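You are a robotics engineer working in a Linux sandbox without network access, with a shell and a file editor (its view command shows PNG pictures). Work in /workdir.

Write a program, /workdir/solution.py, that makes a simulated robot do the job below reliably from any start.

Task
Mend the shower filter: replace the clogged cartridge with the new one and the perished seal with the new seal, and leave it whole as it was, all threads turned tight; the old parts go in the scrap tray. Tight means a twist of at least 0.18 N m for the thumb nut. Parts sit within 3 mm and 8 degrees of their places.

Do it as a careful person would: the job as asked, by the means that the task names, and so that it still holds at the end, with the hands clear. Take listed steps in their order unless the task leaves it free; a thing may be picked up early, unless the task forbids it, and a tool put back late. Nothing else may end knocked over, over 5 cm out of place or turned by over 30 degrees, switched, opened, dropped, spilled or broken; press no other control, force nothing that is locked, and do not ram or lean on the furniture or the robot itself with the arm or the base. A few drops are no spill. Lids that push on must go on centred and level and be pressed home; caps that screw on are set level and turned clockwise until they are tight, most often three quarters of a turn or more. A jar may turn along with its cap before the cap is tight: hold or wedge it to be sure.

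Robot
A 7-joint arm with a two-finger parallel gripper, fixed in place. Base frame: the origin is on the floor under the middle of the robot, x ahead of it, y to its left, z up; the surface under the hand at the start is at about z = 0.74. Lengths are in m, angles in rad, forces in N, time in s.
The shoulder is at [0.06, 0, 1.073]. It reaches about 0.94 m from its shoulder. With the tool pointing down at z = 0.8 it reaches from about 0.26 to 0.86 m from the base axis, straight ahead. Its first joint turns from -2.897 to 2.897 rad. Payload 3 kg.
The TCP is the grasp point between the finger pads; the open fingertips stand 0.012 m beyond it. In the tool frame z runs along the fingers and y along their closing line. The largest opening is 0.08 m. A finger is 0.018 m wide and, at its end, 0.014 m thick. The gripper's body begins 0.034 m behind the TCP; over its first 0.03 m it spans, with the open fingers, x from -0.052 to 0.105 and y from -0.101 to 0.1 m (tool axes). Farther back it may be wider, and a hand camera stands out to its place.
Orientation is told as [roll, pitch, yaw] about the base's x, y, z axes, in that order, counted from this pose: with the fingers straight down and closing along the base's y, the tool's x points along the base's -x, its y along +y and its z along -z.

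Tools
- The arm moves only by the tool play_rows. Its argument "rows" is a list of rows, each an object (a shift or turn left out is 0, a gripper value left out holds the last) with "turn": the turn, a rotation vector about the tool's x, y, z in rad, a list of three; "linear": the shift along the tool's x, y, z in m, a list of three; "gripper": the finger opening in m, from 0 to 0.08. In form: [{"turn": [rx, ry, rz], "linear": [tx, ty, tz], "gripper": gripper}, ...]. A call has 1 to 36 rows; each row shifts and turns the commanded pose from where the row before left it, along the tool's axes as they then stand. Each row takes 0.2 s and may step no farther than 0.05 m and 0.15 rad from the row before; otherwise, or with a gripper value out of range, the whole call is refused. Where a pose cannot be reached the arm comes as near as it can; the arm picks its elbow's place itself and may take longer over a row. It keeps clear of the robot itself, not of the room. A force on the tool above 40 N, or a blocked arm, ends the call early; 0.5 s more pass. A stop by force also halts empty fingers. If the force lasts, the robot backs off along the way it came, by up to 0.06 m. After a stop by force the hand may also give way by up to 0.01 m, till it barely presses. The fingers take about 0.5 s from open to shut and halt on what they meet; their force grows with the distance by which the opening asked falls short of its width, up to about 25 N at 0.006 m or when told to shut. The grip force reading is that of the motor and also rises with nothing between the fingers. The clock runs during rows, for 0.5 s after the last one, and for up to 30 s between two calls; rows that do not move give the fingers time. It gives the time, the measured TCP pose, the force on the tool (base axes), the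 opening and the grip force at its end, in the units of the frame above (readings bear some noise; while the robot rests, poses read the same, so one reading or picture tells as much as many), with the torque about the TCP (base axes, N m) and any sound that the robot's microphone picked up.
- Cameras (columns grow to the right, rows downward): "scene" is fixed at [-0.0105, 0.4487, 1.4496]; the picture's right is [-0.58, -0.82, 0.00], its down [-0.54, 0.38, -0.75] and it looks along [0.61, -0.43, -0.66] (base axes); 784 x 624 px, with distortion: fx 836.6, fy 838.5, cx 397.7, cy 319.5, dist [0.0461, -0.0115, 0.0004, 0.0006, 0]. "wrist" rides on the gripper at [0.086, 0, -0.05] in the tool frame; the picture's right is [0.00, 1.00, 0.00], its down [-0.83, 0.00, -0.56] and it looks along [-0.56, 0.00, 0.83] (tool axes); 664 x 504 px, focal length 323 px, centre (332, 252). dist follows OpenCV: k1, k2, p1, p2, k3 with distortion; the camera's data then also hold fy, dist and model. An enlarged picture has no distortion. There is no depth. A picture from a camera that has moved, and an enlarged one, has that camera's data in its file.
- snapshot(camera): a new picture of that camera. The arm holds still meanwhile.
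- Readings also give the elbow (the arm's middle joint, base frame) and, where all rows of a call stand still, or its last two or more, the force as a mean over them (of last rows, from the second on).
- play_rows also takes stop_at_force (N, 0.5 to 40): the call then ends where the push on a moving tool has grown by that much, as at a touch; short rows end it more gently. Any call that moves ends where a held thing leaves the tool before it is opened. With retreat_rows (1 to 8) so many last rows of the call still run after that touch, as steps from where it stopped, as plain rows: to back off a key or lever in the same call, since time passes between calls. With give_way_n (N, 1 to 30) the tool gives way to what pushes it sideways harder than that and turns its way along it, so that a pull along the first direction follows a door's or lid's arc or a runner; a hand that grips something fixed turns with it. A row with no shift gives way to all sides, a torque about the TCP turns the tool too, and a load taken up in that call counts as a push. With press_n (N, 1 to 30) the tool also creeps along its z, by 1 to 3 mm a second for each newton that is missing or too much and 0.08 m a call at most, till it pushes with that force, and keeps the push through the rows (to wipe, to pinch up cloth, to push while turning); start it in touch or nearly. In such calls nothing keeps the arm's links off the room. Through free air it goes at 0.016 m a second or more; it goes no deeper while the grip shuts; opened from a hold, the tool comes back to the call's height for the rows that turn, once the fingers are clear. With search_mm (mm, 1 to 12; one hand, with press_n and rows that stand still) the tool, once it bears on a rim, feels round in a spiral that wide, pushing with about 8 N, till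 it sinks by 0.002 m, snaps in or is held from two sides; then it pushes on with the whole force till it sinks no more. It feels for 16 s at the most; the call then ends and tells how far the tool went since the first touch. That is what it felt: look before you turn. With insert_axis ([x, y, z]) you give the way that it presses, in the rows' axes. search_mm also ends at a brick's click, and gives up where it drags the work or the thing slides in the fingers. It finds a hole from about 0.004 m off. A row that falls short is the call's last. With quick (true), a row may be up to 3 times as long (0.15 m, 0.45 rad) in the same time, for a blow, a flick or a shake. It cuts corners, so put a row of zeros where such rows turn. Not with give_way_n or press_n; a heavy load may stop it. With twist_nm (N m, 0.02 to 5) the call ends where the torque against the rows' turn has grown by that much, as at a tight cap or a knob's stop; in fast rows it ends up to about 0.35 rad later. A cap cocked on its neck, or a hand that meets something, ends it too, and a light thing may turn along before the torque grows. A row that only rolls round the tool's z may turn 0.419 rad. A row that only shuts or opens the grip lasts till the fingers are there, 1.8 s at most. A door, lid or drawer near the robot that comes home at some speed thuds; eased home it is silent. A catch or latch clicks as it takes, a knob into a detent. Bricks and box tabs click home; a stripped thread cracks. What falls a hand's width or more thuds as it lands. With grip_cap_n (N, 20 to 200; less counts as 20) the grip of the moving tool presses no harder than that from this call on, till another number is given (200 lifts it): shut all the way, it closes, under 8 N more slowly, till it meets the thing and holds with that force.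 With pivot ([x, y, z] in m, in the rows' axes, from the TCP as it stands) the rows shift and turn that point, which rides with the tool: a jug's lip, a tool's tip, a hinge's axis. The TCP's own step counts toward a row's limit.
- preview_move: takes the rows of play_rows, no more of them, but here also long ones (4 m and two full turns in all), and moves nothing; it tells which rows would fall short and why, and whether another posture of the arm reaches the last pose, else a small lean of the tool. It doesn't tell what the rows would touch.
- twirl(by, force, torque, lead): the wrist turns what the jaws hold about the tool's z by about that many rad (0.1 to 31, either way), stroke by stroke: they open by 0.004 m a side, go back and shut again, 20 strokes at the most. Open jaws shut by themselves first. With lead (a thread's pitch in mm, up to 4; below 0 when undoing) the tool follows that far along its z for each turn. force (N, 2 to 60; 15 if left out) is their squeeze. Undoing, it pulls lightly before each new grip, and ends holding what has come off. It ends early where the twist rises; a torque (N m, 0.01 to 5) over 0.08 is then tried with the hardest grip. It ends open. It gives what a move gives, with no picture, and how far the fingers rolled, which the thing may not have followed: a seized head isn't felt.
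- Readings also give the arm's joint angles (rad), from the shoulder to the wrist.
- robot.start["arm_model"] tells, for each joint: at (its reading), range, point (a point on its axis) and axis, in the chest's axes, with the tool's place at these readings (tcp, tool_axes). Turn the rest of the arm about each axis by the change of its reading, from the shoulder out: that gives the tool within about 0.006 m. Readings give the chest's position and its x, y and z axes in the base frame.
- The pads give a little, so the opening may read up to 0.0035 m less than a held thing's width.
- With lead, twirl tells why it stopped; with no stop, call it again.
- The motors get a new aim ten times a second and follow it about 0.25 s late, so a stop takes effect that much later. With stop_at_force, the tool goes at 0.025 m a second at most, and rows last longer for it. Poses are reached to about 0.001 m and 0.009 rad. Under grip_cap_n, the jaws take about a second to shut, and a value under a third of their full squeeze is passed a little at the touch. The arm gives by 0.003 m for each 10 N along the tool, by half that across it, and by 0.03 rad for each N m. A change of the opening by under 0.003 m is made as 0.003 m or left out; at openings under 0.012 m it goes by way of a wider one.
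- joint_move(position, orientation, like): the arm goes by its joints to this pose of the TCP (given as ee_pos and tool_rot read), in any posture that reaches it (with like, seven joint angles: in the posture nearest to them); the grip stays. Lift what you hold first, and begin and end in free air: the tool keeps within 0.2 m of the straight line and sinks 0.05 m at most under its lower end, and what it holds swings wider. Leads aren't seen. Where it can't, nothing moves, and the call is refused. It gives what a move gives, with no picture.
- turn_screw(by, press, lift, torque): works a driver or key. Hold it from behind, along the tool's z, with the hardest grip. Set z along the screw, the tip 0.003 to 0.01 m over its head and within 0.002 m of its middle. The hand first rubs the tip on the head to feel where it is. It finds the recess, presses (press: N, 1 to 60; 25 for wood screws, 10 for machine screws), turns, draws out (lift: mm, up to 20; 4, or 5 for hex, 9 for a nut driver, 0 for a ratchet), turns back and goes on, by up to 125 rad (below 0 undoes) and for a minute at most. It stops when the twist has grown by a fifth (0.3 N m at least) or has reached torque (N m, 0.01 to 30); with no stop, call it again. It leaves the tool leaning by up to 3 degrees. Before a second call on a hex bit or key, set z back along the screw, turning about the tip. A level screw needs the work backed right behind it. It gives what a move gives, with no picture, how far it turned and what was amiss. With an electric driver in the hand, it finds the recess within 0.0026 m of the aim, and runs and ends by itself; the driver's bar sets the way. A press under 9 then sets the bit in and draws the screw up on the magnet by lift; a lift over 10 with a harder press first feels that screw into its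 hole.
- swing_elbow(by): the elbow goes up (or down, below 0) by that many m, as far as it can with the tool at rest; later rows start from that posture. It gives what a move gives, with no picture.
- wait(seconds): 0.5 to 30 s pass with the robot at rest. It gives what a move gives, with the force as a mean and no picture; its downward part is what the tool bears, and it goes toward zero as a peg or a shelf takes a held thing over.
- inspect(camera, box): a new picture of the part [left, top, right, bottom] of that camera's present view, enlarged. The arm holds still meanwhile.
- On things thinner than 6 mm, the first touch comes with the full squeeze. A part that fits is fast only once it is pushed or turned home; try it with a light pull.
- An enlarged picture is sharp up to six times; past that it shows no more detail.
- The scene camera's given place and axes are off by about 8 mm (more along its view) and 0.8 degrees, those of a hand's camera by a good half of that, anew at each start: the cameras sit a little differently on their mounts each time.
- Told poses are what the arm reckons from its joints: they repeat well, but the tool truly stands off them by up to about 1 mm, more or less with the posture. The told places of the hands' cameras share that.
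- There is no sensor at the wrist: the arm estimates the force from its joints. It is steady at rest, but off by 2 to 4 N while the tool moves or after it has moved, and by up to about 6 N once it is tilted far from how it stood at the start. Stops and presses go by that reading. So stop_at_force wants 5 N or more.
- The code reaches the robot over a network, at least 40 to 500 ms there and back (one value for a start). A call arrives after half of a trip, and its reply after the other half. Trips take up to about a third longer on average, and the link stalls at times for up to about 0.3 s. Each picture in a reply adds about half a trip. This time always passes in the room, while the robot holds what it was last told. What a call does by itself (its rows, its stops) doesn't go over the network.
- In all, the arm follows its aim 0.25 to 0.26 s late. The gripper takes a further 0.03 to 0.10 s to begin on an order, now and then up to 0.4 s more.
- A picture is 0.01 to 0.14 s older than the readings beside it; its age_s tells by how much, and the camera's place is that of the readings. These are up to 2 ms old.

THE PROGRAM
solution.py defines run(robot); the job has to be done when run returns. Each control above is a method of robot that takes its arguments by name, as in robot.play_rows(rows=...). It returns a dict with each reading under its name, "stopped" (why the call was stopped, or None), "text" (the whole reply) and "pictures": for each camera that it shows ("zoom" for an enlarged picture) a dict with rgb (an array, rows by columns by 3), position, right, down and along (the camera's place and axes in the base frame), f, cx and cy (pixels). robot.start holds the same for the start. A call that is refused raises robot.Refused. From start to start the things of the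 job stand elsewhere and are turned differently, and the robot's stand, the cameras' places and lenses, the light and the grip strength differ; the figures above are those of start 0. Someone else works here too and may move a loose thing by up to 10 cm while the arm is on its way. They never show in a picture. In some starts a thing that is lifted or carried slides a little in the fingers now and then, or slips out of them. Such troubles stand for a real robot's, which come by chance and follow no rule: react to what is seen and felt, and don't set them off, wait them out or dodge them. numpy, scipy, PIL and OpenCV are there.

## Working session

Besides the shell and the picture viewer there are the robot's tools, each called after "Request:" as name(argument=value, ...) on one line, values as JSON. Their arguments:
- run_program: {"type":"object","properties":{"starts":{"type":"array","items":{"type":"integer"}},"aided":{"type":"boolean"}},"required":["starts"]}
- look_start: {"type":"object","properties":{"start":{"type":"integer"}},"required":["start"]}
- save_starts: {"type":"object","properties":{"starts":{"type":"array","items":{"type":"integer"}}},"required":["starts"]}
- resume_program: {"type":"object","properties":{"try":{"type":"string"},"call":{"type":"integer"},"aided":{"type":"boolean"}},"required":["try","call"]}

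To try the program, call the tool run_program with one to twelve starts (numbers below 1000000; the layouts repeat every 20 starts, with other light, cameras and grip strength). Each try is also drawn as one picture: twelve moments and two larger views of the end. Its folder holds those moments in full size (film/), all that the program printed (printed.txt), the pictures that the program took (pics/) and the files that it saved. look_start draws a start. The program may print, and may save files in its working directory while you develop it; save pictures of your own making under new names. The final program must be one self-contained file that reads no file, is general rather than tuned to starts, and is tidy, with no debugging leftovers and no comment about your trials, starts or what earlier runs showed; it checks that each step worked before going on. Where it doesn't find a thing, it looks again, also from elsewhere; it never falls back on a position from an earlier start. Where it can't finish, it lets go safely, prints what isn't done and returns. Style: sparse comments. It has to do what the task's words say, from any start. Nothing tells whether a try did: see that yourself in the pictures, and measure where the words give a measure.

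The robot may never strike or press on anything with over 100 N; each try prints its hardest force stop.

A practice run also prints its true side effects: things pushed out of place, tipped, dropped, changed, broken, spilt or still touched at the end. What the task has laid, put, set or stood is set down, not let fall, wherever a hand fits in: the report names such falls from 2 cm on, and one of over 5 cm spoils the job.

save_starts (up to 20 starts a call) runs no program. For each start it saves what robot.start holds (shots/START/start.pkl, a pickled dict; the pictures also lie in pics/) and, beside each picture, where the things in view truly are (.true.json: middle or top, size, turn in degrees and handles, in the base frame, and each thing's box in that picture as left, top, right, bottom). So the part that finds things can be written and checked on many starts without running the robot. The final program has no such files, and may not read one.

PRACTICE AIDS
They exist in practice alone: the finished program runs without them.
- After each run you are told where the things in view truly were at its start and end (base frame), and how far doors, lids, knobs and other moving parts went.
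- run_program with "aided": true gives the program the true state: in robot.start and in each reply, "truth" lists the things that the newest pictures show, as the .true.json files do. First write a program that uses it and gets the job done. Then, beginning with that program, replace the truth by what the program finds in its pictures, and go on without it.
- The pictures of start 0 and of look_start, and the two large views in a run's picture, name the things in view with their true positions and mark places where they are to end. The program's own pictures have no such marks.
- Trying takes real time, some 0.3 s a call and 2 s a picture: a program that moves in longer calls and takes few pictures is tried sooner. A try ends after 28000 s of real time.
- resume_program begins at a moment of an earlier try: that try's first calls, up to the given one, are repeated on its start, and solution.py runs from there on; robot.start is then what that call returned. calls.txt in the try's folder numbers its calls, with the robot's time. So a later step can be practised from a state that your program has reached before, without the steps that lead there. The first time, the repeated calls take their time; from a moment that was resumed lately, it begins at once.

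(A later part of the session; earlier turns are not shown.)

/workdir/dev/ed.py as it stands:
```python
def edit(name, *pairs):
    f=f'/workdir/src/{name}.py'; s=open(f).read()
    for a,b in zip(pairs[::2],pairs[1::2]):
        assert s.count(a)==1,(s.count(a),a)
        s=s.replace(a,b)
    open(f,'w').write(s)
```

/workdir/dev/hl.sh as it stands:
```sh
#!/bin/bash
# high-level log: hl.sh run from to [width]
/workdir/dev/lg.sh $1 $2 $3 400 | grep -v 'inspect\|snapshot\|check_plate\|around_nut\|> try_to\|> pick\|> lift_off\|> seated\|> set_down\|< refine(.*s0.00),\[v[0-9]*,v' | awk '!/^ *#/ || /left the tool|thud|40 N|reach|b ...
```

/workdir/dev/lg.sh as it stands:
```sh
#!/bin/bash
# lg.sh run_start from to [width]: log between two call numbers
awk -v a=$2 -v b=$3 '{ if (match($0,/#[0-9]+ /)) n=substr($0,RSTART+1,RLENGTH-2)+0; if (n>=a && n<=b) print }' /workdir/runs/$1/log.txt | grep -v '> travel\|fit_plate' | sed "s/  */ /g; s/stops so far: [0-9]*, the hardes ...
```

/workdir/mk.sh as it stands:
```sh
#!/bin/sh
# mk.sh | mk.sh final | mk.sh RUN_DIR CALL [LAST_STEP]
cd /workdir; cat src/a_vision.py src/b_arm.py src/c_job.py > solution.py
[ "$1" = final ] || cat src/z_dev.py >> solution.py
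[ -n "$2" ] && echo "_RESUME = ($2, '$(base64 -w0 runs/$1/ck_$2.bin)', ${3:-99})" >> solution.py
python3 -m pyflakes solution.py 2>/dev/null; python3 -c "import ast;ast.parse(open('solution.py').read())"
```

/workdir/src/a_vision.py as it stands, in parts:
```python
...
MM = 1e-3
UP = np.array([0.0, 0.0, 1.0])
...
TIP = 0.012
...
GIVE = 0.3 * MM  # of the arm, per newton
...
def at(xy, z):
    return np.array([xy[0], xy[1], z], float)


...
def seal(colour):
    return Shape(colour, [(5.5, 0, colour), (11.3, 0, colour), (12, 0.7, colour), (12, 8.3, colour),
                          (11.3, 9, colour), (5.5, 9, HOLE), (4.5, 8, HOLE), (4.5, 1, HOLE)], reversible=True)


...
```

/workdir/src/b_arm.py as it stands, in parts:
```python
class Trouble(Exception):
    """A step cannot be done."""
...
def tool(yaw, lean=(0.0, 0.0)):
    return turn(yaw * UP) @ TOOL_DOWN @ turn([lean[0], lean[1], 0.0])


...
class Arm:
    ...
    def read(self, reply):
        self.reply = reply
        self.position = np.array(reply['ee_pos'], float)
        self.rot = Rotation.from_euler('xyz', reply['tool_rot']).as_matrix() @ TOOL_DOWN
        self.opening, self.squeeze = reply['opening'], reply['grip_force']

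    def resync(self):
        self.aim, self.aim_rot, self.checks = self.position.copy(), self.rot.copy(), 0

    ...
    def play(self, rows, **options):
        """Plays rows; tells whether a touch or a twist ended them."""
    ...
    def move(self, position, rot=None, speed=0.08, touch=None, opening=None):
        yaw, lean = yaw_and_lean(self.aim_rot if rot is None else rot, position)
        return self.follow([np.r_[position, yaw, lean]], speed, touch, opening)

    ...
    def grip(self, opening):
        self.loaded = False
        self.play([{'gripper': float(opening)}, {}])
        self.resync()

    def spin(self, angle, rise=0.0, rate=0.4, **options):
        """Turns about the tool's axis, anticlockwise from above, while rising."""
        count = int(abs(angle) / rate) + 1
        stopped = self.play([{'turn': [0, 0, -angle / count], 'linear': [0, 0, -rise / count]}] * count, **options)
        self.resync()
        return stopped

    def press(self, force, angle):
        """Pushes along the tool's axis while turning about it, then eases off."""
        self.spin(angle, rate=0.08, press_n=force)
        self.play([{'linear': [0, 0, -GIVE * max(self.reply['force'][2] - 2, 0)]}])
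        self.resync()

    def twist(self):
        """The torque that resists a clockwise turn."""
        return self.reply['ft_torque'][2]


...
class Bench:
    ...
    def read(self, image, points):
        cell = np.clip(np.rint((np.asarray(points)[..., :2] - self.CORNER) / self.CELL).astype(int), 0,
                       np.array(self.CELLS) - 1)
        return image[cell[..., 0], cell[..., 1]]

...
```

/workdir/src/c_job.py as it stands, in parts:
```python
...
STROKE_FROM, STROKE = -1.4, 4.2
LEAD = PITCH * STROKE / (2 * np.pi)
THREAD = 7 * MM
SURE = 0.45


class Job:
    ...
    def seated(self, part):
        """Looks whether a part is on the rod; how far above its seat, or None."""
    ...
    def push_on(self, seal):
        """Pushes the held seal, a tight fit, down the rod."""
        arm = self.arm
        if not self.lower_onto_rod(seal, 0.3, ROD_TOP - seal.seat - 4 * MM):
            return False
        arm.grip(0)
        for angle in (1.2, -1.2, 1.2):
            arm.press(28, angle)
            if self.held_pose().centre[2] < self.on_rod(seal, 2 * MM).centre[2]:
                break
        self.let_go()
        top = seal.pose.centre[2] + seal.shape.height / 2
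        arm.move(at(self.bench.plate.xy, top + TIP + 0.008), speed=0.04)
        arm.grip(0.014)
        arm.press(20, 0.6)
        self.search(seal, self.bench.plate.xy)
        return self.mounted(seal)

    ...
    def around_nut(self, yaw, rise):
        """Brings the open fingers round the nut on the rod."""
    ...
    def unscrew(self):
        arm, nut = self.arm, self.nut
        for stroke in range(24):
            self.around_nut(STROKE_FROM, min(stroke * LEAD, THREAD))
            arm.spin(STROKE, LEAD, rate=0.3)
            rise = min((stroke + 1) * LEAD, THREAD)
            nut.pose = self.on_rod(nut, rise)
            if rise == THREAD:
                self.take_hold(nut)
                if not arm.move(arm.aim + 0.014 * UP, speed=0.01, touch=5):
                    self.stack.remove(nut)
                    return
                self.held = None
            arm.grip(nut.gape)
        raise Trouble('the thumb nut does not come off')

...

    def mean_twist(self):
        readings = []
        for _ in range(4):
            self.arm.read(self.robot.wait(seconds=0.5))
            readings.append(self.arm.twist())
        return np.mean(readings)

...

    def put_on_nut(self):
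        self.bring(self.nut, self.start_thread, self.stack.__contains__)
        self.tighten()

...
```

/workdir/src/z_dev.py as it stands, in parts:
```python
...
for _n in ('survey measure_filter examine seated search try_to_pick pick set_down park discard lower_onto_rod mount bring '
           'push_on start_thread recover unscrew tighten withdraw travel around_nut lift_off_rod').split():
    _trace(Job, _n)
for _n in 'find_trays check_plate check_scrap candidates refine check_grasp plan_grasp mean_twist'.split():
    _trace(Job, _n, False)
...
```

```bash
cd /workdir; cat runs/022_start3/log.txt; grep -m3 -A1 "15r\|'twist" runs/014_start3/log.txt | cut -c1-170
```

```text
-0.668 Tz 0.06 [-1.7, 3.9, 1.1] 40.4 ([125.0, -90.0, -12.0, -4.0], 0.89) 
-0.745 Tz -0.25 [-1.3, 1.7, 0.0] 39.6 ([122.0, -91.0, -13.0, -6.0], 0.89) 
-0.822 Tz 0.18 [-2.7, -0.6, 0.7] 40.0 ([119.0, -92.0, -14.0, -6.0], 0.89) 
-0.902 Tz -0.06 [-2.8, 0.0, 0.2] 39.9 ([115.0, -95.0, -17.0, -9.0], 0.89) 
-0.979 Tz 0.06 [-0.8, -1.2, -0.4] 39.7 ([111.0, -98.0, -20.0, -12.0], 0.89) 
-1.059 Tz 0.11 [-1.6, -0.2, 0.6] 39.4 ([106.0, -101.0, -23.0, -16.0], 0.89) 
-1.148 Tz -0.02 [-1.9, 1.8, -0.7] 40.2 ([102.0, -105.0, -27.0, -20.0], 0.89) 
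-1.225 Tz -0.07 [-3.7, -1.1, 1.4] 40.2 ([97.0, -109.0, -31.0, -24.0], 0.89) 
-1.3 Tz -0.01 [-2.5, 1.0, 0.5] 40.0 ([93.0, -113.0, -35.0, -28.0], 0.89) 
-1.383 Tz 0.13 [-1.8, 2.1, 0.8] 40.2 ([89.0, -118.0, -40.0, -32.0], 0.89) 
-1.456 Tz 0.15 [-5.2, -0.4, 1.0] 40.1 ([85.0, -121.0, -43.0, -36.0], 0.89) 
-1.538 Tz 0.17 [-3.0, 1.1, 1.3] 40.2 ([81.0, -125.0, -47.0, -40.0], 0.89) 
-1.618 Tz 0.29 [-4.9, 0.9, 0.2] 40.5 ([76.0, -129.0, -51.0, -44.0], 0.89) 
-1.701 Tz 0.18 [-1.3, -1.0, 1.2] 40.0 ([72.0, -133.0, -55.0, -48.0], 0.89) 
-1.782 Tz 0.26 [-4.9, 0.9, 1.3] 41.1 ([69.0, -137.0, -59.0, -52.0], 0.89) 
-1.864 Tz 0.15 [-2.8, 0.8, 0.5] 41.1 ([64.0, -141.0, -63.0, -56.0], 0.89) 
-1.946 Tz 0.05 [-1.9, -0.6, -2.4] 41.3 ([60.0, -146.0, -68.0, -60.0], 0.89) 
-2.018 Tz 0.12 [-1.7, 0.6, -0.5] 41.4 ([56.0, -150.0, -72.0, -64.0], 0.89) 
-2.11 Tz -0.01 [-3.8, -0.3, -2.2] 41.7 ([51.0, -155.0, -77.0, -69.0], 0.89) 
-2.185 Tz 0.06 [-1.0, -0.6, -0.7] 41.6 ([47.0, -159.0, -81.0, -73.0], 0.89) 
-2.267 Tz -0.08 [-0.1, -0.4, 0.0] 41.7 ([43.0, -163.0, -85.0, -77.0], 0.89) 
-2.348 Tz -0.05 [-3.8, -2.0, -2.4] 41.7 ([39.0, -167.0, -89.0, -81.0], 0.89) 
-2.428 Tz 0.03 [-2.0, 0.3, 1.4] 42.0 ([34.0, -171.0, -93.0, -86.0], 0.89) 
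-2.503 Tz -0.21 [-2.5, -2.3, -1.7] 42.1 ([31.0, -175.0, -97.0, -89.0], 0.89) 
-2.585 Tz 0.11 [-2.3, 0.3, -1.5] 42.3 ([27.0, -179.0, -101.0, -93.0], 0.89) 
-2.587 Tz 0.12 [-1.5, 0.5, 2.1] 0.1 ([27.0, -179.0, -101.0, -93.0], 0.89) 
    #10 15r  t=18.9 p=[0.658, 0.0834, 0.9349] r=[0.001, -0.005, 1.524] F=[0.3, 1.1, 1.1] Tz=-0.11 o=0.0799 g=0.0
    #11 snapshot {'camera': 'wrist'}
--
  #26 15r  t=47.0 p=[0.6627, 0.0802, 0.8952] r=[0.002, 0.002, 2.929] F=[4.1, -1.9, 0.0] Tz=-0.02 o=0.0304 g=41.9
  #27 2r  t=49.0 p=[0.6628, 0.0802, 0.8951] r=[0.002, 0.0, 2.935] F=[-0.5, 0.4, 0.9] Tz=0.07 o=0.0455 g=0.1
--
  #32 15r  t=57.7 p=[0.6639, 0.0806, 0.8954] r=[0.0, -0.002, 2.93] F=[3.5, -2.2, -0.7] Tz=-0.1 o=0.0304 g=42.0
  #33 2r  t=59.3 p=[0.664, 0.0804, 0.8954] r=[0.0, -0.002, 2.934] F=[-0.7, 0.7, 0.9] Tz=-0.06 o=0.0455 g=0.1
```

```bash
cd /workdir; cat > solution.py <<'EOF'
import numpy as np
def run(robot):
    f = open('log.txt', 'w')
    def true():
        r = robot.snapshot(camera='wrist')
        t = {t['name']: t for t in r['truth']}
        y = [t[n]['yaw'] for n in ('thumb nut', 'filter head')]
        return (y[0] - y[1]) % 360, y[1]
    def step(turn, n=6, **k):
        T, F = [], []
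        for i in range(n):
            r = robot.play_rows(rows=[{'turn': [0, 0, turn]}, {}], **k)
            T.append(r['ft_torque'][2]); F.append(r['force'][2])
            if r['stopped'] or 'heard' in r['text']: print(r['text'][-200:], file=f)
        print(r['tool_rot'][2], 'Tz %.2f sd %.2f Fz %.1f' % (np.mean(T), np.std(T), np.mean(F)), r['force'], r['grip_force'], true(), file=f, flush=True)
    step(0, 8)
    for i in range(6): step(0.05)
    for i in range(8): step(0.03)
    for press in (10, 20, 30):
        print('press', press, file=f)
        robot.play_rows(rows=[{'linear': [0, 0, 0.001]}] * 3 + [{}, {}])
        for i in range(4): step(0.03)
    step(0, 8)
    robot.play_rows(rows=[{'linear': [0, 0, -0.001]}] * 9 + [{}, {}])
    step(0, 8)
    robot.play_rows(rows=[{'gripper': 0.045}, {}, {}, {}])
    step(0, 8)
    step(0, 8)
EOF
```

```text
(no output)
```

Request:
resume_program(try="021_start3", call=324, aided=true)

```text
start 3: the program ran to its end; ended at 781 s after 232 calls; force stops 0; side effects: none; picture: runs/023_start3/film.png
truly, at the start (base frame, m): filter head middle [0.661, 0.08, 0.817], turned -84.0 degrees; carbon block middle [0.661, 0.08, 0.811], turned -84.0 degrees; new cartridge middle [0.731, -0.086, 0.762], turned -91.0 degrees; filter cover middle [0.661, 0.08, 0.828], turned -84.0 degrees; new seal middle [0.73, -0.156, 0.748], turned -91.0 degrees; thumb nut middle [0.661, 0.08, 0.89], turned -84.0 degrees; clogged cartridge middle [0.661, 0.08, 0.847], turned -84.0 degrees; perished seal middle [0.661, 0.08, 0.875], turned -84.0 degrees; scrap top [0.71, 0.322, 0.744], turned -116.0 degrees; scrap tray middle [0.71, 0.322, 0.754], turned -116.0 degrees
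truly, at the end (base frame, m): filter head middle [0.663, 0.105, 0.817], turned -117.0 degrees; carbon block middle [0.663, 0.105, 0.811], turned -117.0 degrees; new cartridge middle [0.663, 0.105, 0.847], turned -113.0 degrees; filter cover middle [0.663, 0.104, 0.828], turned -41.0 degrees; new seal middle [0.663, 0.105, 0.875], turned -31.0 degrees; thumb nut middle [0.663, 0.105, 0.89], turned 83.0 degrees; scrap tray middle [0.71, 0.322, 0.754], turned -116.0 degrees; filter tray middle [0.731, -0.116, 0.745], turned -91.0 degrees; filter leaflet middle [1.089, 0.146, 0.873], turned -90.0 degrees
```

```bash
cd /workdir; cat runs/023_start3/log.txt
```

```text
1.533 Tz -0.03 sd 0.01 Fz 1.1 [-6.4, 0.7, 1.0] 42.0 (315.0, -84.0)
1.23 Tz -0.05 sd 0.08 Fz 0.4 [-3.2, 1.8, 0.1] 42.1 (298.0, -84.0)
0.934 Tz -0.05 sd 0.05 Fz 0.9 [-5.2, 1.1, 0.5] 41.9 (281.0, -84.0)
0.637 Tz 0.07 sd 0.05 Fz 0.6 [-6.7, 2.4, -0.6] 41.7 (263.0, -84.0)
0.332 Tz -0.09 sd 0.04 Fz 0.9 [-0.1, 3.3, 1.2] 42.1 (276.0, -85.0)
0.035 Tz 0.07 sd 0.06 Fz 1.6 [-1.2, 3.0, 1.5] 41.2 (258.0, -85.0)
-0.264 Tz -0.03 sd 0.06 Fz 0.9 [-2.4, 2.6, 1.6] 41.1 (241.0, -85.0)
-0.436 Tz 0.07 sd 0.08 Fz 0.5 [-3.6, 3.0, -0.3] 41.4 (231.0, -85.0)
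-0.618 Tz 0.17 sd 0.07 Fz 1.0 [-5.5, 1.3, 2.5] 41.1 (222.0, -86.0)
-0.794 Tz 0.26 sd 0.17 Fz 1.5 [-4.2, 1.4, 3.1] 41.9 (216.0, -90.0)
-0.977 Tz 0.12 sd 0.12 Fz 0.5 [-1.1, -0.9, -0.8] 41.8 (214.0, -97.0)
-1.157 Tz 0.27 sd 0.05 Fz 0.8 [-2.9, 0.1, 0.9] 42.0 (213.0, -104.0)
-1.342 Tz 0.19 sd 0.13 Fz 0.8 [-0.9, -0.6, 1.3] 42.2 (213.0, -110.0)
-1.519 Tz 0.23 sd 0.06 Fz 0.5 [-3.6, 1.5, 1.0] 41.9 (213.0, -113.0)
-1.698 Tz 0.09 sd 0.05 Fz 2.1 [-3.8, 0.5, 2.8] 39.3 (212.0, -115.0)
press 10
-1.862 Tz 0.48 sd 0.06 Fz 6.4 [-2.3, 1.7, 7.0] 39.4 (207.0, -116.0)
-2.052 Tz 0.42 sd 0.05 Fz 5.8 [0.7, -1.6, 5.3] 42.0 (205.0, -117.0)
-2.236 Tz 0.39 sd 0.09 Fz 4.1 [-1.3, -0.2, 3.1] 42.3 (205.0, -117.0)
-2.405 Tz 0.24 sd 0.21 Fz 2.5 [-1.9, 0.5, 1.9] 39.6 (204.0, -117.0)
press 20
-2.581 Tz 0.60 sd 0.03 Fz 9.5 [2.2, 0.0, 10.7] 40.6 (201.0, -118.0)
-2.658 Tz 0.32 sd 0.19 Fz 10.1 [6.1, 2.0, 10.6] 41.8 (200.0, -118.0)
-2.662 Tz 0.10 sd 0.02 Fz 10.2 [6.0, 2.0, 10.3] 41.6 (200.0, -118.0)
-2.664 Tz 0.03 sd 0.02 Fz 10.3 [5.6, 1.9, 10.4] 42.4 (200.0, -118.0)
press 30
-2.663 Tz 0.04 sd 0.05 Fz 17.4 [6.3, -8.8, 18.0] 41.6 (200.0, -118.0)
-2.665 Tz -0.23 sd 0.06 Fz 19.9 [3.7, -21.1, 21.7] 42.2 (201.0, -119.0)
-2.656 Tz -0.26 sd 0.03 Fz 25.7 [3.0, -25.1, 27.1] 41.8 (201.0, -119.0)
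-2.627 Tz -0.20 sd 0.12 Fz 27.1 [7.1, -7.5, 22.9] 41.6 (200.0, -117.0)
-2.627 Tz 0.08 sd 0.01 Fz 23.1 [6.9, -7.4, 22.9] 42.0 (200.0, -117.0)
-2.627 Tz -0.01 sd 0.01 Fz 6.5 [5.2, -5.3, 6.6] 42.1 (200.0, -117.0)
-2.625 Tz -0.06 sd 0.00 Fz 0.6 [-2.9, 1.0, 0.6] 0.0 (200.0, -117.0)
-2.625 Tz -0.06 sd 0.00 Fz 0.6 [-2.8, 1.1, 0.6] 0.0 (200.0, -117.0)
```

```bash
cd /workdir; cat > solution.py <<'EOF'
import numpy as np
def run(robot):
    f = open('log.txt', 'w')
    def true():
        r = robot.snapshot(camera='scene')
        t = {t['name']: t for t in r['truth']}
        return [(n[:8], t[n]['centre'][2], t[n]['tilt']) for n in ('perished seal', 'filter head', 'filter cover') if n in t]
    print(robot.start['ee_pos'], robot.start['force'], robot.start['opening'], true(), file=f)
    for i in range(12):
        r = robot.play_rows(rows=[{'linear': [0, 0, -0.0025]}, {}, {}])
        print(r['ee_pos'], r['force'], r['opening'], true(), file=f, flush=True)
EOF
```

```text
(no output)
```

Request:
resume_program(try="014_start2", call=97, aided=true)

```text
start 2: the program ran to its end; ended at 220 s after 25 calls; force stops 0; side effects: wf perished is still touched; picture: runs/024_start2/film.png
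truly, at the start (base frame, m): filter head middle [0.788, 0.153, 0.817], turned -114.0 degrees; carbon block middle [0.788, 0.153, 0.811], turned -114.0 degrees; new cartridge middle [0.73, -0.046, 0.762], turned -102.0 degrees; filter cover middle [0.788, 0.153, 0.828], turned -114.0 degrees; new seal middle [0.716, -0.115, 0.748], turned -102.0 degrees; thumb nut middle [0.788, 0.153, 0.89], turned -114.0 degrees; clogged cartridge middle [0.788, 0.153, 0.847], turned -114.0 degrees; perished seal middle [0.788, 0.153, 0.875], turned -114.0 degrees; scrap top [0.714, 0.365, 0.744], turned -83.0 degrees; scrap tray middle [0.714, 0.365, 0.754], turned -83.0 degrees
truly, at the end (base frame, m): filter head middle [0.795, 0.147, 0.817], turned -108.0 degrees; carbon block middle [0.795, 0.147, 0.811], turned -108.0 degrees; new cartridge middle [0.73, -0.046, 0.762], turned -102.0 degrees; filter cover middle [0.795, 0.147, 0.828], turned -108.0 degrees; new seal middle [0.716, -0.115, 0.748], turned -102.0 degrees; thumb nut middle [0.644, 0.181, 0.75], turned -23.0 degrees; clogged cartridge middle [0.795, 0.147, 0.847], turned -108.0 degrees; perished seal middle [0.795, 0.146, 0.908], turned -107.0 degrees; scrap top [0.714, 0.365, 0.744], turned -83.0 degrees; filter leaflet middle [1.061, 0.2, 0.873], turned -89.0 degrees; scrap tray middle [0.714, 0.365, 0.754], turned -83.0 degrees; filter tray middle [0.724, -0.076, 0.745], turned -102.0 degrees
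```

```bash
cd /workdir; cat runs/024_start2/log.txt
```

```text
[0.7959, 0.1471, 0.8845] [-0.4, 1.0, -0.3] 0.022 [('perished', 0.876, 0), ('filter h', 0.817, 0), ('filter c', 0.828, 0)]
[0.7959, 0.1471, 0.8845] [0.4, 1.0, -5.5] 0.022 [('perished', 0.876, 0), ('filter h', 0.817, 0), ('filter c', 0.828, 0)]
[0.7958, 0.1472, 0.8865] [-0.3, 1.0, -7.9] 0.022 [('perished', 0.877, 0), ('filter h', 0.817, 0), ('filter c', 0.828, 0)]
[0.7959, 0.1469, 0.8893] [-0.6, 0.8, -8.0] 0.022 [('perished', 0.88, 0), ('filter h', 0.817, 0), ('filter c', 0.828, 0)]
[0.796, 0.1469, 0.8919] [0.0, 0.6, -8.2] 0.022 [('perished', 0.883, 0), ('filter h', 0.817, 0), ('filter c', 0.828, 0)]
[0.7959, 0.1472, 0.8946] [0.1, 0.7, -7.9] 0.022 [('perished', 0.886, 0), ('filter h', 0.817, 0), ('filter c', 0.828, 0)]
[0.7962, 0.1471, 0.8987] [-0.4, 1.3, -7.9] 0.022 [('perished', 0.89, 0), ('filter h', 0.817, 0), ('filter c', 0.828, 0)]
[0.7961, 0.1472, 0.902] [-0.5, 1.1, -7.2] 0.022 [('perished', 0.893, 0), ('filter h', 0.817, 0), ('filter c', 0.828, 0)]
[0.7965, 0.1473, 0.9068] [-0.2, 0.8, -1.1] 0.022 [('perished', 0.897, 0), ('filter h', 0.817, 0), ('filter c', 0.828, 0)]
[0.796, 0.1471, 0.9086] [0.4, 0.7, -1.3] 0.022 [('perished', 0.899, 0), ('filter h', 0.817, 0), ('filter c', 0.828, 0)]
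[0.796, 0.147, 0.9111] [-0.4, 0.6, -0.8] 0.022 [('perished', 0.902, 0), ('filter h', 0.817, 0), ('filter c', 0.828, 0)]
[0.796, 0.1471, 0.9136] [0.3, 0.4, -1.3] 0.022 [('perished', 0.904, 0), ('filter h', 0.817, 0), ('filter c', 0.828, 0)]
[0.7959, 0.1471, 0.9169] [0.3, 0.6, -1.1] 0.022 [('perished', 0.908, 0), ('filter h', 0.817, 0), ('filter c', 0.828, 0)]
```

```bash
cd /workdir; dev/lg.sh 014_start3 22 26 150 | grep '#'; cat > solution.py <<'EOF'
import numpy as np
def run(robot):
    f = open('log.txt', 'w')
    def true():
        r = robot.snapshot(camera='wrist')
        t = {t['name']: t for t in r['truth']}
        y = [t[n]['yaw'] for n in ('thumb nut', 'filter head')]
        return (y[0] - y[1] + 180) % 360 - 180, y[1], t['filter head']['centre'][:2]
    def step(turn, n=4, **k):
        T, F = [], []
        for i in range(n):
            r = robot.play_rows(rows=[{'turn': [0, 0, turn]}, {}], **k)
            T.append(r['ft_torque'][2]); F.append(r['force'][2])
            if r['stopped'] or 'heard' in r['text']: print(r['text'][-100:], file=f)
        print(r['tool_rot'][2], 'Tz %.2f sd %.2f Fz %.1f' % (np.mean(T), np.std(T), np.mean(F)), r['force'][:2], true(), file=f, flush=True)
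    robot.play_rows(rows=[{'gripper': 0.045}, {}] + [{'turn': [0, 0, -0.3]}] * 7 + [{}, {}])
    step(0.03); step(-0.03)
    robot.play_rows(rows=[{'gripper': 0}, {}])
    step(0)
    robot.play_rows(rows=[{'linear': [0, 0, 0.001]}] * 6 + [{}, {}])
    print('undo', file=f)
    step(0)
    for i in range(8): step(-0.03)
    print('do', file=f)
    for i in range(18): step(0.03)
    robot.play_rows(rows=[{'linear': [0, 0, -0.001]}] * 6 + [{'gripper': 0.045}, {}, {}, {}])
    step(0)
EOF
```

```text
 #22 2r t=39.2 p=[0.6615,0.0817,0.9336] r=[-0.001,0.002,-1.276] F=[-0.9,1.1,2.3] Tz=0.01 o=0.0449 g=0.1
 #23 snapshot {'camera': 'wrist'}
 #24 11r {saf: 8} t=42.1 p=[0.661,0.0818,0.8942] r=[-0.001,0.002,-1.276] F=[-0.8,0.2,2.3] Tz=-0.03 o=0.0449 g=0.1
 #25 2r t=43.3 p=[0.6606,0.0816,0.8942] r=[0.007,-0.003,-1.276] F=[-4.6,-0.7,2.6] Tz=0.02 o=0.0307 g=42.2
 #26 15r t=47.0 p=[0.6627,0.0802,0.8952] r=[0.002,0.002,2.929] F=[4.1,-1.9,0.0] Tz=-0.02 o=0.0304 g=41.9
```

Request:
resume_program(try="014_start3", call=25, aided=true)

```text
start 3: the program ran to its end; ended at 181 s after 159 calls; force stops 0; side effects: none; picture: runs/025_start3/film.png
truly, at the start (base frame, m): filter head middle [0.661, 0.08, 0.817], turned -84.0 degrees; carbon block middle [0.661, 0.08, 0.811], turned -84.0 degrees; new cartridge middle [0.731, -0.086, 0.762], turned -91.0 degrees; filter cover middle [0.661, 0.08, 0.828], turned -84.0 degrees; new seal middle [0.73, -0.156, 0.748], turned -91.0 degrees; thumb nut middle [0.661, 0.08, 0.89], turned -84.0 degrees; clogged cartridge middle [0.661, 0.08, 0.847], turned -84.0 degrees; perished seal middle [0.661, 0.08, 0.875], turned -84.0 degrees; scrap top [0.71, 0.322, 0.744], turned -116.0 degrees; scrap tray middle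 [0.71, 0.322, 0.754], turned -116.0 degrees
truly, at the end (base frame, m): filter head middle [0.659, 0.08, 0.817], turned -87.0 degrees; carbon block middle [0.659, 0.08, 0.811], turned -87.0 degrees; new cartridge middle [0.731, -0.086, 0.762], turned -91.0 degrees; filter cover middle [0.659, 0.08, 0.828], turned -87.0 degrees; new seal middle [0.73, -0.156, 0.748], turned -91.0 degrees; thumb nut middle [0.659, 0.08, 0.89], turned -119.0 degrees; clogged cartridge middle [0.659, 0.08, 0.847], turned -87.0 degrees; perished seal middle [0.659, 0.08, 0.875], turned -88.0 degrees; filter tray middle [0.731, -0.116, 0.745], turned -91.0 degrees; scrap tray middle [0.71, 0.322, 0.754], turned -116.0 degrees; filter leaflet middle [1.089, 0.146, 0.873], turned -90.0 degrees
```

```bash
cd /workdir; cat runs/025_start3/log.txt
```

```text
0.705 Tz -0.04 sd 0.04 Fz 0.9 [0.4, 2.6] (0.0, -84.0, [0.661, 0.08])
0.82 Tz 0.00 sd 0.03 Fz 1.5 [0.3, 1.7] (0.0, -84.0, [0.661, 0.08])
0.824 Tz 0.09 sd 0.08 Fz 2.0 [-1.7, 1.8] (-1.0, -84.0, [0.661, 0.08])
undo
0.822 Tz 0.04 sd 0.05 Fz 10.4 [-2.5, 1.0] (-2.0, -84.0, [0.661, 0.08])
0.939 Tz -0.10 sd 0.02 Fz 12.7 [-3.1, 0.3] (5.0, -84.0, [0.661, 0.08])
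1.061 Tz -0.13 sd 0.05 Fz 11.6 [-5.2, 0.6] (12.0, -84.0, [0.661, 0.08])
1.176 Tz -0.15 sd 0.12 Fz 12.6 [-5.2, 2.1] (18.0, -84.0, [0.661, 0.08])
1.304 Tz -0.09 sd 0.08 Fz 11.6 [-5.2, 1.0] (25.0, -84.0, [0.661, 0.08])
1.419 Tz -0.16 sd 0.02 Fz 11.2 [-5.7, -0.5] (31.0, -84.0, [0.661, 0.08])
1.541 Tz -0.11 sd 0.06 Fz 12.1 [-6.2, 0.2] (38.0, -84.0, [0.661, 0.08])
1.66 Tz -0.04 sd 0.04 Fz 10.9 [-5.8, 1.0] (45.0, -84.0, [0.661, 0.08])
1.78 Tz 0.01 sd 0.05 Fz 11.2 [-5.2, 1.1] (52.0, -84.0, [0.661, 0.08])
do
1.665 Tz -0.02 sd 0.03 Fz 12.1 [-5.3, 0.7] (45.0, -84.0, [0.661, 0.08])
1.541 Tz -0.04 sd 0.03 Fz 11.6 [-4.8, -0.8] (38.0, -84.0, [0.661, 0.08])
1.422 Tz -0.11 sd 0.04 Fz 12.4 [-4.5, 0.4] (31.0, -84.0, [0.661, 0.08])
1.306 Tz -0.00 sd 0.07 Fz 12.8 [-5.5, 0.4] (24.0, -84.0, [0.661, 0.08])
1.182 Tz -0.14 sd 0.08 Fz 11.7 [-5.9, 0.6] (17.0, -84.0, [0.661, 0.08])
1.065 Tz -0.02 sd 0.04 Fz 11.7 [-5.6, -1.0] (11.0, -84.0, [0.661, 0.08])
0.944 Tz 0.03 sd 0.03 Fz 12.8 [-6.2, 0.6] (4.0, -84.0, [0.661, 0.08])
0.828 Tz 0.05 sd 0.09 Fz 12.7 [-0.1, -0.9] (-3.0, -84.0, [0.661, 0.08])
0.708 Tz 0.21 sd 0.13 Fz 11.4 [-4.2, -0.6] (-10.0, -84.0, [0.661, 0.08])
0.593 Tz 0.18 sd 0.16 Fz 10.1 [-1.6, 0.7] (-16.0, -84.0, [0.661, 0.08])
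0.478 Tz 0.26 sd 0.05 Fz 8.7 [-1.1, -2.2] (-22.0, -84.0, [0.661, 0.08])
0.367 Tz 0.38 sd 0.14 Fz 9.9 [-0.4, -1.1] (-27.0, -84.0, [0.661, 0.08])
0.238 Tz 0.44 sd 0.10 Fz 9.7 [-2.4, -0.5] (-28.0, -84.0, [0.661, 0.08])
0.108 Tz 0.29 sd 0.06 Fz 8.0 [-1.4, -0.8] (-28.0, -84.0, [0.661, 0.08])
-0.012 Tz 0.25 sd 0.07 Fz 6.9 [-0.7, -1.8] (-28.0, -84.0, [0.661, 0.08])
-0.121 Tz 0.19 sd 0.22 Fz 7.2 [-1.4, 0.3] (-28.0, -84.0, [0.661, 0.08])
-0.234 Tz 0.65 sd 0.10 Fz 8.4 [-3.0, -0.6] (-31.0, -85.0, [0.66, 0.081])
-0.356 Tz 0.68 sd 0.10 Fz 8.2 [0.4, -0.8] (-31.0, -86.0, [0.66, 0.081])
-0.38 Tz -0.13 sd 0.01 Fz 2.9 [-0.8, 2.1] (-32.0, -87.0, [0.659, 0.08])
```

```bash
cd /workdir; python3 - <<'EOF'
s=open('solution.py').read()
s=s[:s.index("    robot.play_rows(rows=[{'gripper': 0.045}, {}] +")]+'''
    for k in range(3):
        robot.play_rows(rows=[{'gripper': 0.045}, {}] + [{'turn': [0, 0, -0.3]}] * (13 if k == 0 else 12) + [{}, {}])
        step(0, 1)
        robot.play_rows(rows=[{'gripper': 0}, {}])
        d = (5, 8, 11)[k]
        robot.play_rows(rows=[{'linear': [0, 0, 0.001]}] * d + [{}, {}])
        for i in range(6): step(0.15 if k < 2 else 0.3, 4 if k < 2 else 2)
        robot.play_rows(rows=[{'gripper': 0.045}, {}] + [{'linear': [0, 0, -0.001]}] * d)
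        print(file=f)
'''
s=s.replace("r['force'][:2], true()","np.round(T,2), r['ee_pos'][2], true()")
open('solution.py','w').write(s)
EOF
```

```text
(no output)
```

Request:
resume_program(try="014_start3", call=25, aided=true)

```text
start 3: the program ran to its end; ended at 143 s after 96 calls; force stops 0; side effects: none; picture: runs/026_start3/film.png
truly, at the start (base frame, m): filter head middle [0.661, 0.08, 0.817], turned -84.0 degrees; carbon block middle [0.661, 0.08, 0.811], turned -84.0 degrees; new cartridge middle [0.731, -0.086, 0.762], turned -91.0 degrees; filter cover middle [0.661, 0.08, 0.828], turned -84.0 degrees; new seal middle [0.73, -0.156, 0.748], turned -91.0 degrees; thumb nut middle [0.661, 0.08, 0.89], turned -84.0 degrees; clogged cartridge middle [0.661, 0.08, 0.847], turned -84.0 degrees; perished seal middle [0.661, 0.08, 0.875], turned -84.0 degrees; scrap top [0.71, 0.322, 0.744], turned -116.0 degrees; scrap tray middle [0.71, 0.322, 0.754], turned -116.0 degrees
truly, at the end (base frame, m): filter head middle [0.704, 0.119, 0.817], turned -107.0 degrees; carbon block middle [0.705, 0.119, 0.811], turned -104.0 degrees; new cartridge middle [0.731, -0.086, 0.762], turned -91.0 degrees; filter cover middle [0.704, 0.119, 0.828], turned -107.0 degrees; new seal middle [0.73, -0.156, 0.748], turned -91.0 degrees; thumb nut middle [0.704, 0.119, 0.89], turned -146.0 degrees; clogged cartridge middle [0.704, 0.119, 0.847], turned -102.0 degrees; perished seal middle [0.704, 0.119, 0.875], turned -107.0 degrees; filter tray middle [0.731, -0.116, 0.745], turned -91.0 degrees; scrap tray middle [0.71, 0.322, 0.754], turned -116.0 degrees; filter leaflet middle [1.089, 0.146, 0.873], turned -90.0 degrees
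```

```bash
cd /workdir; cat runs/026_start3/log.txt
```

```text
2.625 Tz 0.02 sd 0.00 Fz 0.5 [0.02] 0.8943 (0.0, -84.0, [0.661, 0.08])
2.044 Tz 0.32 sd 0.15 Fz 10.1 [0.13 0.22 0.39 0.52] 0.8934 (-23.0, -84.0, [0.661, 0.08])
1.44 Tz 0.40 sd 0.13 Fz 8.0 [0.49 0.36 0.2  0.55] 0.892 (-28.0, -85.0, [0.661, 0.081])
0.839 Tz 0.38 sd 0.19 Fz 5.1 [0.57 0.29 0.11 0.56] 0.8909 (-30.0, -87.0, [0.661, 0.081])
0.225 Tz 0.27 sd 0.11 Fz 6.4 [0.27 0.36 0.1  0.36] 0.8909 (-32.0, -92.0, [0.662, 0.082])
-0.368 Tz 0.49 sd 0.19 Fz 4.7 [0.72 0.61 0.4  0.22] 0.8906 (-34.0, -100.0, [0.662, 0.081])
-0.972 Tz 0.38 sd 0.22 Fz 5.9 [0.36 0.69 0.38 0.08] 0.8908 (-35.0, -105.0, [0.661, 0.081])

2.623 Tz -0.01 sd 0.00 Fz 0.9 [-0.01] 0.8941 (-35.0, -105.0, [0.661, 0.081])
2.033 Tz 0.41 sd 0.14 Fz 13.5 [0.54 0.54 0.33 0.21] 0.8909 (-35.0, -105.0, [0.661, 0.081])
1.437 Tz 0.45 sd 0.19 Fz 13.1 [0.71 0.57 0.29 0.24] 0.8908 (-36.0, -108.0, [0.66, 0.083])
0.836 Tz 0.46 sd 0.24 Fz 12.2 [0.17 0.79 0.56 0.3 ] 0.8909 (-39.0, -116.0, [0.663, 0.085])
0.239 Tz 0.48 sd 0.13 Fz 12.9 [0.44 0.49 0.68 0.33] 0.8912 (-40.0, -122.0, [0.669, 0.085])
.0, 1.0]]
stopped in row 2: the held thing left the tool; the commanded pose is now the measured one
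-0.372 Tz 0.05 sd 0.21 Fz 6.3 [ 0.4  -0.03 -0.18  0.  ] 0.886 (-40.0, -118.0, [0.682, 0.08])
-0.96 Tz 0.06 sd 0.06 Fz 2.9 [-0.03  0.05  0.08  0.13] 0.8877 (-39.0, -118.0, [0.683, 0.078])

2.623 Tz -0.20 sd 0.00 Fz 5.4 [-0.2] 0.8973 (-38.0, -106.0, [0.671, 0.114])
2.027 Tz -0.04 sd 0.06 Fz 1.5 [ 0.02 -0.1 ] 0.8842 (-40.0, -108.0, [0.685, 0.107])
1.421 Tz -0.02 sd 0.05 Fz 2.0 [ 0.03 -0.07] 0.8836 (-40.0, -108.0, [0.685, 0.107])
0.822 Tz -0.15 sd 0.00 Fz 2.0 [-0.14 -0.15] 0.8838 (-40.0, -108.0, [0.685, 0.107])
0.227 Tz -0.07 sd 0.04 Fz 1.1 [-0.11 -0.03] 0.8838 (-40.0, -108.0, [0.685, 0.107])
-0.373 Tz -0.04 sd 0.03 Fz 1.6 [-0.08 -0.01] 0.8842 (-40.0, -108.0, [0.685, 0.107])
-0.979 Tz -0.01 sd 0.07 Fz 2.1 [-0.08  0.05] 0.8838 (-40.0, -108.0, [0.685, 0.107])
```

```bash
cd /workdir/dev; python3 - <<'EOF'
from ed import edit
import re
s=open('/workdir/src/c_job.py').read()
a=s.index('    def mean_twist(self):'); b=s.index('    def put_on_nut(self):')
s=s[:a]+'''    def tightening_stroke(self, rise):
        """Turns the nut in steps, short ones once it resists. Tells whether it got tight."""
        arm, twists, turned = self.arm, [], 0.0
        self.around_nut(STROKE_FROM + STROKE, rise)
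        arm.shift(BEARING_DOWN)
        while turned < STROKE - 0.1 and sum(twists[-6:]) < 6 * TIGHT:
            step = 0.08 if max(twists[-3:], default=0) > 0.17 else 0.35
            arm.spin(-step, -LEAD * step / STROKE)
            twists.append(arm.twist())
            turned += step
        arm.shift(-BEARING_DOWN)
        arm.grip(self.nut.gape)
        return sum(twists[-6:]) >= 6 * TIGHT

    def tighten(self):
        if not any(self.tightening_stroke(max(THREAD - stroke * LEAD, 0)) for stroke in range(16)):
            raise Trouble('the thumb nut does not get tight')
        rise = self.seated(self.nut)
        if rise is None or rise > 2.5 * MM:
            raise Trouble('the thumb nut binds before it is home')

'''+s[b:]
open('/workdir/src/c_job.py','w').write(s)
edit('c_job','SURE = 0.45\n','''BEARING_DOWN = 6 * MM  # presses the filter on the table, so that it does not turn with the nut
TIGHT = 0.26
SURE = 0.45
''',
'''            arm.spin(STROKE, LEAD, rate=0.3)
''','''            if stroke == 0:
                arm.shift(BEARING_DOWN)
            arm.spin(STROKE, LEAD + BEARING_DOWN * (stroke == 0), rate=0.3)
''',
'''        arm.press(20, 0.6)
''','''        arm.move(at(arm.aim, self.bench.level + seal.seat + TIP), speed=0.01, touch=20)
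        arm.move(arm.aim + 0.02 * UP, speed=0.04)
''')
edit('b_arm','''        self.play([{'linear': [0, 0, -GIVE * max(self.reply['force'][2] - 2, 0)]}])
        self.resync()
''','''        self.shift(-GIVE * max(self.reply['force'][2] - 2, 0))
''',
'''    def press(self, force, angle):
''','''    def shift(self, depth):
        """Moves the commanded pose along the tool's axis, even against what stops the tool."""
        self.play([{'linear': [0, 0, depth / 2]}] * 2)
        self.resync()

    def press(self, force, angle):
''')
edit('z_dev'," plan_grasp mean_twist'"," plan_grasp'", "'push_on start_thread", "'tightening_stroke push_on start_thread")
EOF
cd ..; ./mk.sh 014_start2 191
```

```text
(no output)
```

Request:
resume_program(try="014_start2", call=191, aided=true)

```text
start 2: the program ran to its end; ended at 501 s after 84 calls; force stops 1, the hardest at 40 N; side effects: none; picture: runs/027_start2/film.png
truly, at the start (base frame, m): filter head middle [0.788, 0.153, 0.817], turned -114.0 degrees; carbon block middle [0.788, 0.153, 0.811], turned -114.0 degrees; new cartridge middle [0.73, -0.046, 0.762], turned -102.0 degrees; filter cover middle [0.788, 0.153, 0.828], turned -114.0 degrees; new seal middle [0.716, -0.115, 0.748], turned -102.0 degrees; thumb nut middle [0.788, 0.153, 0.89], turned -114.0 degrees; clogged cartridge middle [0.788, 0.153, 0.847], turned -114.0 degrees; perished seal middle [0.788, 0.153, 0.875], turned -114.0 degrees; scrap top [0.714, 0.365, 0.744], turned -83.0 degrees; scrap tray middle [0.714, 0.365, 0.754], turned -83.0 degrees
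truly, at the end (base frame, m): filter head middle [0.795, 0.147, 0.817], turned -108.0 degrees; carbon block middle [0.794, 0.146, 0.811], turned -110.0 degrees; new cartridge middle [0.765, 0.027, 0.766], turned -126.0 degrees; filter cover middle [0.646, 0.092, 0.783], turned -93.0 degrees; new seal middle [0.795, 0.147, 0.853], turned 168.0 degrees; thumb nut middle [0.644, 0.181, 0.75], turned -23.0 degrees; clogged cartridge middle [0.708, 0.396, 0.762], turned -91.0 degrees; perished seal middle [0.715, 0.353, 0.748], turned -89.0 degrees; scrap top [0.714, 0.365, 0.744], turned -83.0 degrees; filter tray middle [0.732, -0.059, 0.745], turned -105.0 degrees
Stopped: the new seal was not found. Not done: fitting the new seal, screwing the thumb nut tight.
```

```bash
cd /workdir; dev/hl.sh 027_start2 190 280 170 | head -40; echo; dev/hl.sh 014_start2 146 192 150 | head -40; sed -n '186,194p' runs/027_start2/calls.txt; sed -n '186,194p' runs/014_start2/calls.txt
```

```text
 < refine(new seal,P([ 0.7173 -0.1144 0.7483] [0. 0. 1.] s0.62),[v196]) = P([ 0.7179 -0.1143 0.7484] [0. 0. 1.] s1.00) TRUE [0.716,-0.115,0.748] tilt0 @196
 < refine(new seal,P([ 0.7179 -0.1143 0.7484] [0. 0. 1.] s1.00),[v199]) = P([ 0.7177 -0.1142 0.7486] [0. 0. 1.] s1.00) TRUE [0.716,-0.115,0.748] tilt0 @199
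 #200 2r t=379.8 p=[0.7185,-0.1141,0.7574] r=[-0.005,0.002,1.04] F=[0.3,-0.2,0.1] Tz=0.08 o=0.0177 g=26.9 stopped in row 2: the held thing left the tool; the commanded po
 #202 2r t=382.4 p=[0.7186,-0.1141,0.7577] r=[-0.005,0.002,1.04] F=[0.7,-0.2,0.4] Tz=0.01 o=0.018 g=26.7 stopped in row 2: the held thing left the tool; the commanded pos
 < try_to_pick = False 
 < plan_grasp(new seal,True) = [[ 0.7177 -0.1142 0.7576],rot[1.04 0. 0. ],0.0380] 
 < refine(new seal,P([ 0.7177 -0.1142 0.7486] [0. 0. 1.] s1.00),[v213]) = P([ 0.7193 -0.1156 0.7484] [0. 0. 1.] s1.00) TRUE [0.718,-0.116,0.748] tilt0 @213
 < refine(new seal,P([ 0.7193 -0.1156 0.7484] [0. 0. 1.] s1.00),[v216]) = P([ 0.7195 -0.1153 0.7485] [0. 0. 1.] s1.00) TRUE [0.718,-0.116,0.748] tilt0 @216
 #217 2r t=403.2 p=[0.7193,-0.1153,0.7583] r=[0.002,-0.002,1.04] F=[0.1,0.7,0.8] Tz=-0.02 o=0.0177 g=27.8 stopped in row 2: the held thing left the tool; the commanded po
 #219 2r t=406.1 p=[0.7193,-0.1153,0.7583] r=[0.002,-0.002,1.04] F=[0.3,0.5,0.7] Tz=-0.02 o=0.018 g=25.8 stopped in row 2: the held thing left the tool; the commanded pos
 < try_to_pick = False 
 < plan_grasp(new seal,True) = [[ 0.7195 -0.1153 0.7575],rot[0.84 0. 0. ],0.0380] 
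 < refine(new seal,P([ 0.7195 -0.1153 0.7485] [0. 0. 1.] s1.00),[v230]) = P([ 0.7203 -0.1159 0.7484] [0. 0. 1.] s1.00) TRUE [0.719,-0.116,0.748] tilt0 @230
 < refine(new seal,P([ 0.7203 -0.1159 0.7484] [0. 0. 1.] s1.00),[v233]) = P([ 0.7204 -0.1158 0.7483] [0. 0. 1.] s1.00) TRUE [0.719,-0.116,0.748] tilt0 @233
 < try_to_pick = True 
 grasp in_hand P([ 0.0001 -0.0015 0.01 ] [ 0. 0. -1.] s0.93)  TRUE [0.719,-0.117,0.768] tilt0 @236
 > push_on(new seal)
 > lower_onto_rod(new seal,0.3000,0.0190)
 grasp in_hand P([ 0.0001 -0.0015 0.0095] [ 0. 0. -1.] s0.84)  TRUE [0.793,0.147,0.915] tilt0 @239
 < lower_onto_rod = True 
 #247 16r {'press_n': 28} t=452.3 p=[0.7956,0.1475,0.8591] r=[0.004,-0.002,-0.595] F=[0.1,0.8,1.4] Tz=0.03 o=0.0217 g=36.2 stopped in row 4: the force on the tool passed 
 > search(new seal,[0.7957 0.1472])
 < seated = None TRUE [0.795,0.147,0.853] tilt4 @257
 < candidates(new seal,v259) = [] TRUE [0.795,0.147,0.853] tilt4 @259
 < candidates(new seal,v261) = [] TRUE [0.795,0.147,0.853] tilt4 @261
 < candidates(new seal,v263) = [] TRUE [0.795,0.147,0.853] tilt4 @263
 < candidates(new seal,v265) = [] TRUE [0.795,0.147,0.853] tilt4 @265
 < candidates(new seal,v267) = [] TRUE [0.795,0.147,0.853] tilt4 @267
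 < candidates(new seal,v269) = [] TRUE [0.795,0.147,0.853] tilt4 @269
 < candidates(new seal,v271) = [] TRUE [0.795,0.147,0.853] tilt4 @271
 < candidates(new seal,v273) = [] TRUE [0.795,0.147,0.853] tilt4 @273
 ! search Trouble('the new seal was not found')
 ! push_on Trouble('the new seal was not found')
! bring Trouble('the new seal was not found')
> withdraw()
cpu 2.0580723219999997

 < discard = True 
CHECKPOINT 146 5
> bring(new cartridge,_,_)
 < plan_grasp(new cartridge,True) = [[ 0.7315 -0.0461 0.7793],rot[-0.06 0. 0. ],0.0580] 
 < refine(new cartridge,P([ 0.7315 -0.0461 0.7618] [0. 0. 1.] s0.84),[v148]) = P([ 0.732 -0.046 0.7619] [0. 0. 1.] s0.79) TRUE [0.73,-0.046,0.762] til
 < refine(new cartridge,P([ 0.732 -0.046 0.7619] [0. 0. 1.] s0.79),[v151]) = P([ 0.7321 -0.0462 0.7618] [0. 0. 1.] s0.80) TRUE [0.73,-0.046,0.762] til
 < try_to_pick = True 
 grasp in_hand P([-0.0006 -0.0005 0.0179] [ 0.01 0.01 -1. ] s0.85)  TRUE [0.73,-0.046,0.782] tilt0 @154
 > mount(new cartridge)
 > lower_onto_rod(new cartridge,0.0000,0.0040)
 grasp in_hand P([-0.0006 -0.0006 0.0179] [ 0.01 0. -1. ] s0.81)  TRUE [0.794,0.146,0.928] tilt1 @157
 > search(new cartridge,[0.7958 0.1469])
 < seated = -0.0003 TRUE [0.794,0.147,0.847] tilt0 @168
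 < search = None P([0.7958 0.147 0.8465] [0. 0. 1.]) TRUE [0.794,0.147,0.847] tilt0 @168
 < mount = True 
CHECKPOINT 168 6
> bring(cover,_,_)
 < plan_grasp(cover,True) = [[0.6051 0.075 0.8201],rot[0.12 0. 0. ],0.0720] 
 < refine(cover,P([0.6051 0.075 0.7831] [0. 0. 1.] s0.80),[v171]) = P([0.6052 0.0751 0.7831] [0. 0. 1.] s0.78) TRUE [0.603,0.075,0.783] tilt0 @171
 < refine(cover,P([0.6052 0.0751 0.7831] [0. 0. 1.] s0.78),[v174]) = P([0.605 0.0749 0.783 ] [0. 0. 1.] s0.77) TRUE [0.603,0.075,0.783] tilt0 @174
 < try_to_pick = True 
 grasp in_hand P([-0. -0.0005 0.037 ] [ 0. 0. -1.] s0.75)  TRUE [0.603,0.075,0.803] tilt0 @177
 > mount(cover)
 > lower_onto_rod(cover,0.0000,0.0040)
 grasp in_hand P([-0. -0.0006 0.0369] [ 0.01 0. -1. ] s0.62)  TRUE [0.794,0.146,0.953] tilt0 @180
 > search(cover,[0.7958 0.147 ])
 < seated = -0.0003 TRUE [0.795,0.146,0.828] tilt0 @191
 < search = None P([0.796 0.1472 0.8275] [0. 0. 1.]) TRUE [0.795,0.146,0.828] tilt0 @191
 < mount = True 
CHECKPOINT 191 7
> bring(new seal,_,_)
 < plan_grasp(new seal,True) = [[ 0.7173 -0.1144 0.7573],rot[1.04 0. 0. ],0.0380] 
186 361.6 s play_rows
187 363.3 s play_rows
188 364.7 s play_rows
189 366.1 s play_rows
190 366.4 s snapshot
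191 366.8 s inspect
192 368.2 s wait
193 368.5 s snapshot
194 370.2 s play_rows
186 366.5 s play_rows
187 367.9 s play_rows
188 369.4 s play_rows
189 370.8 s play_rows
190 371.1 s snapshot
191 371.5 s inspect
192 373.1 s play_rows
193 377.1 s play_rows
194 377.4 s inspect
```

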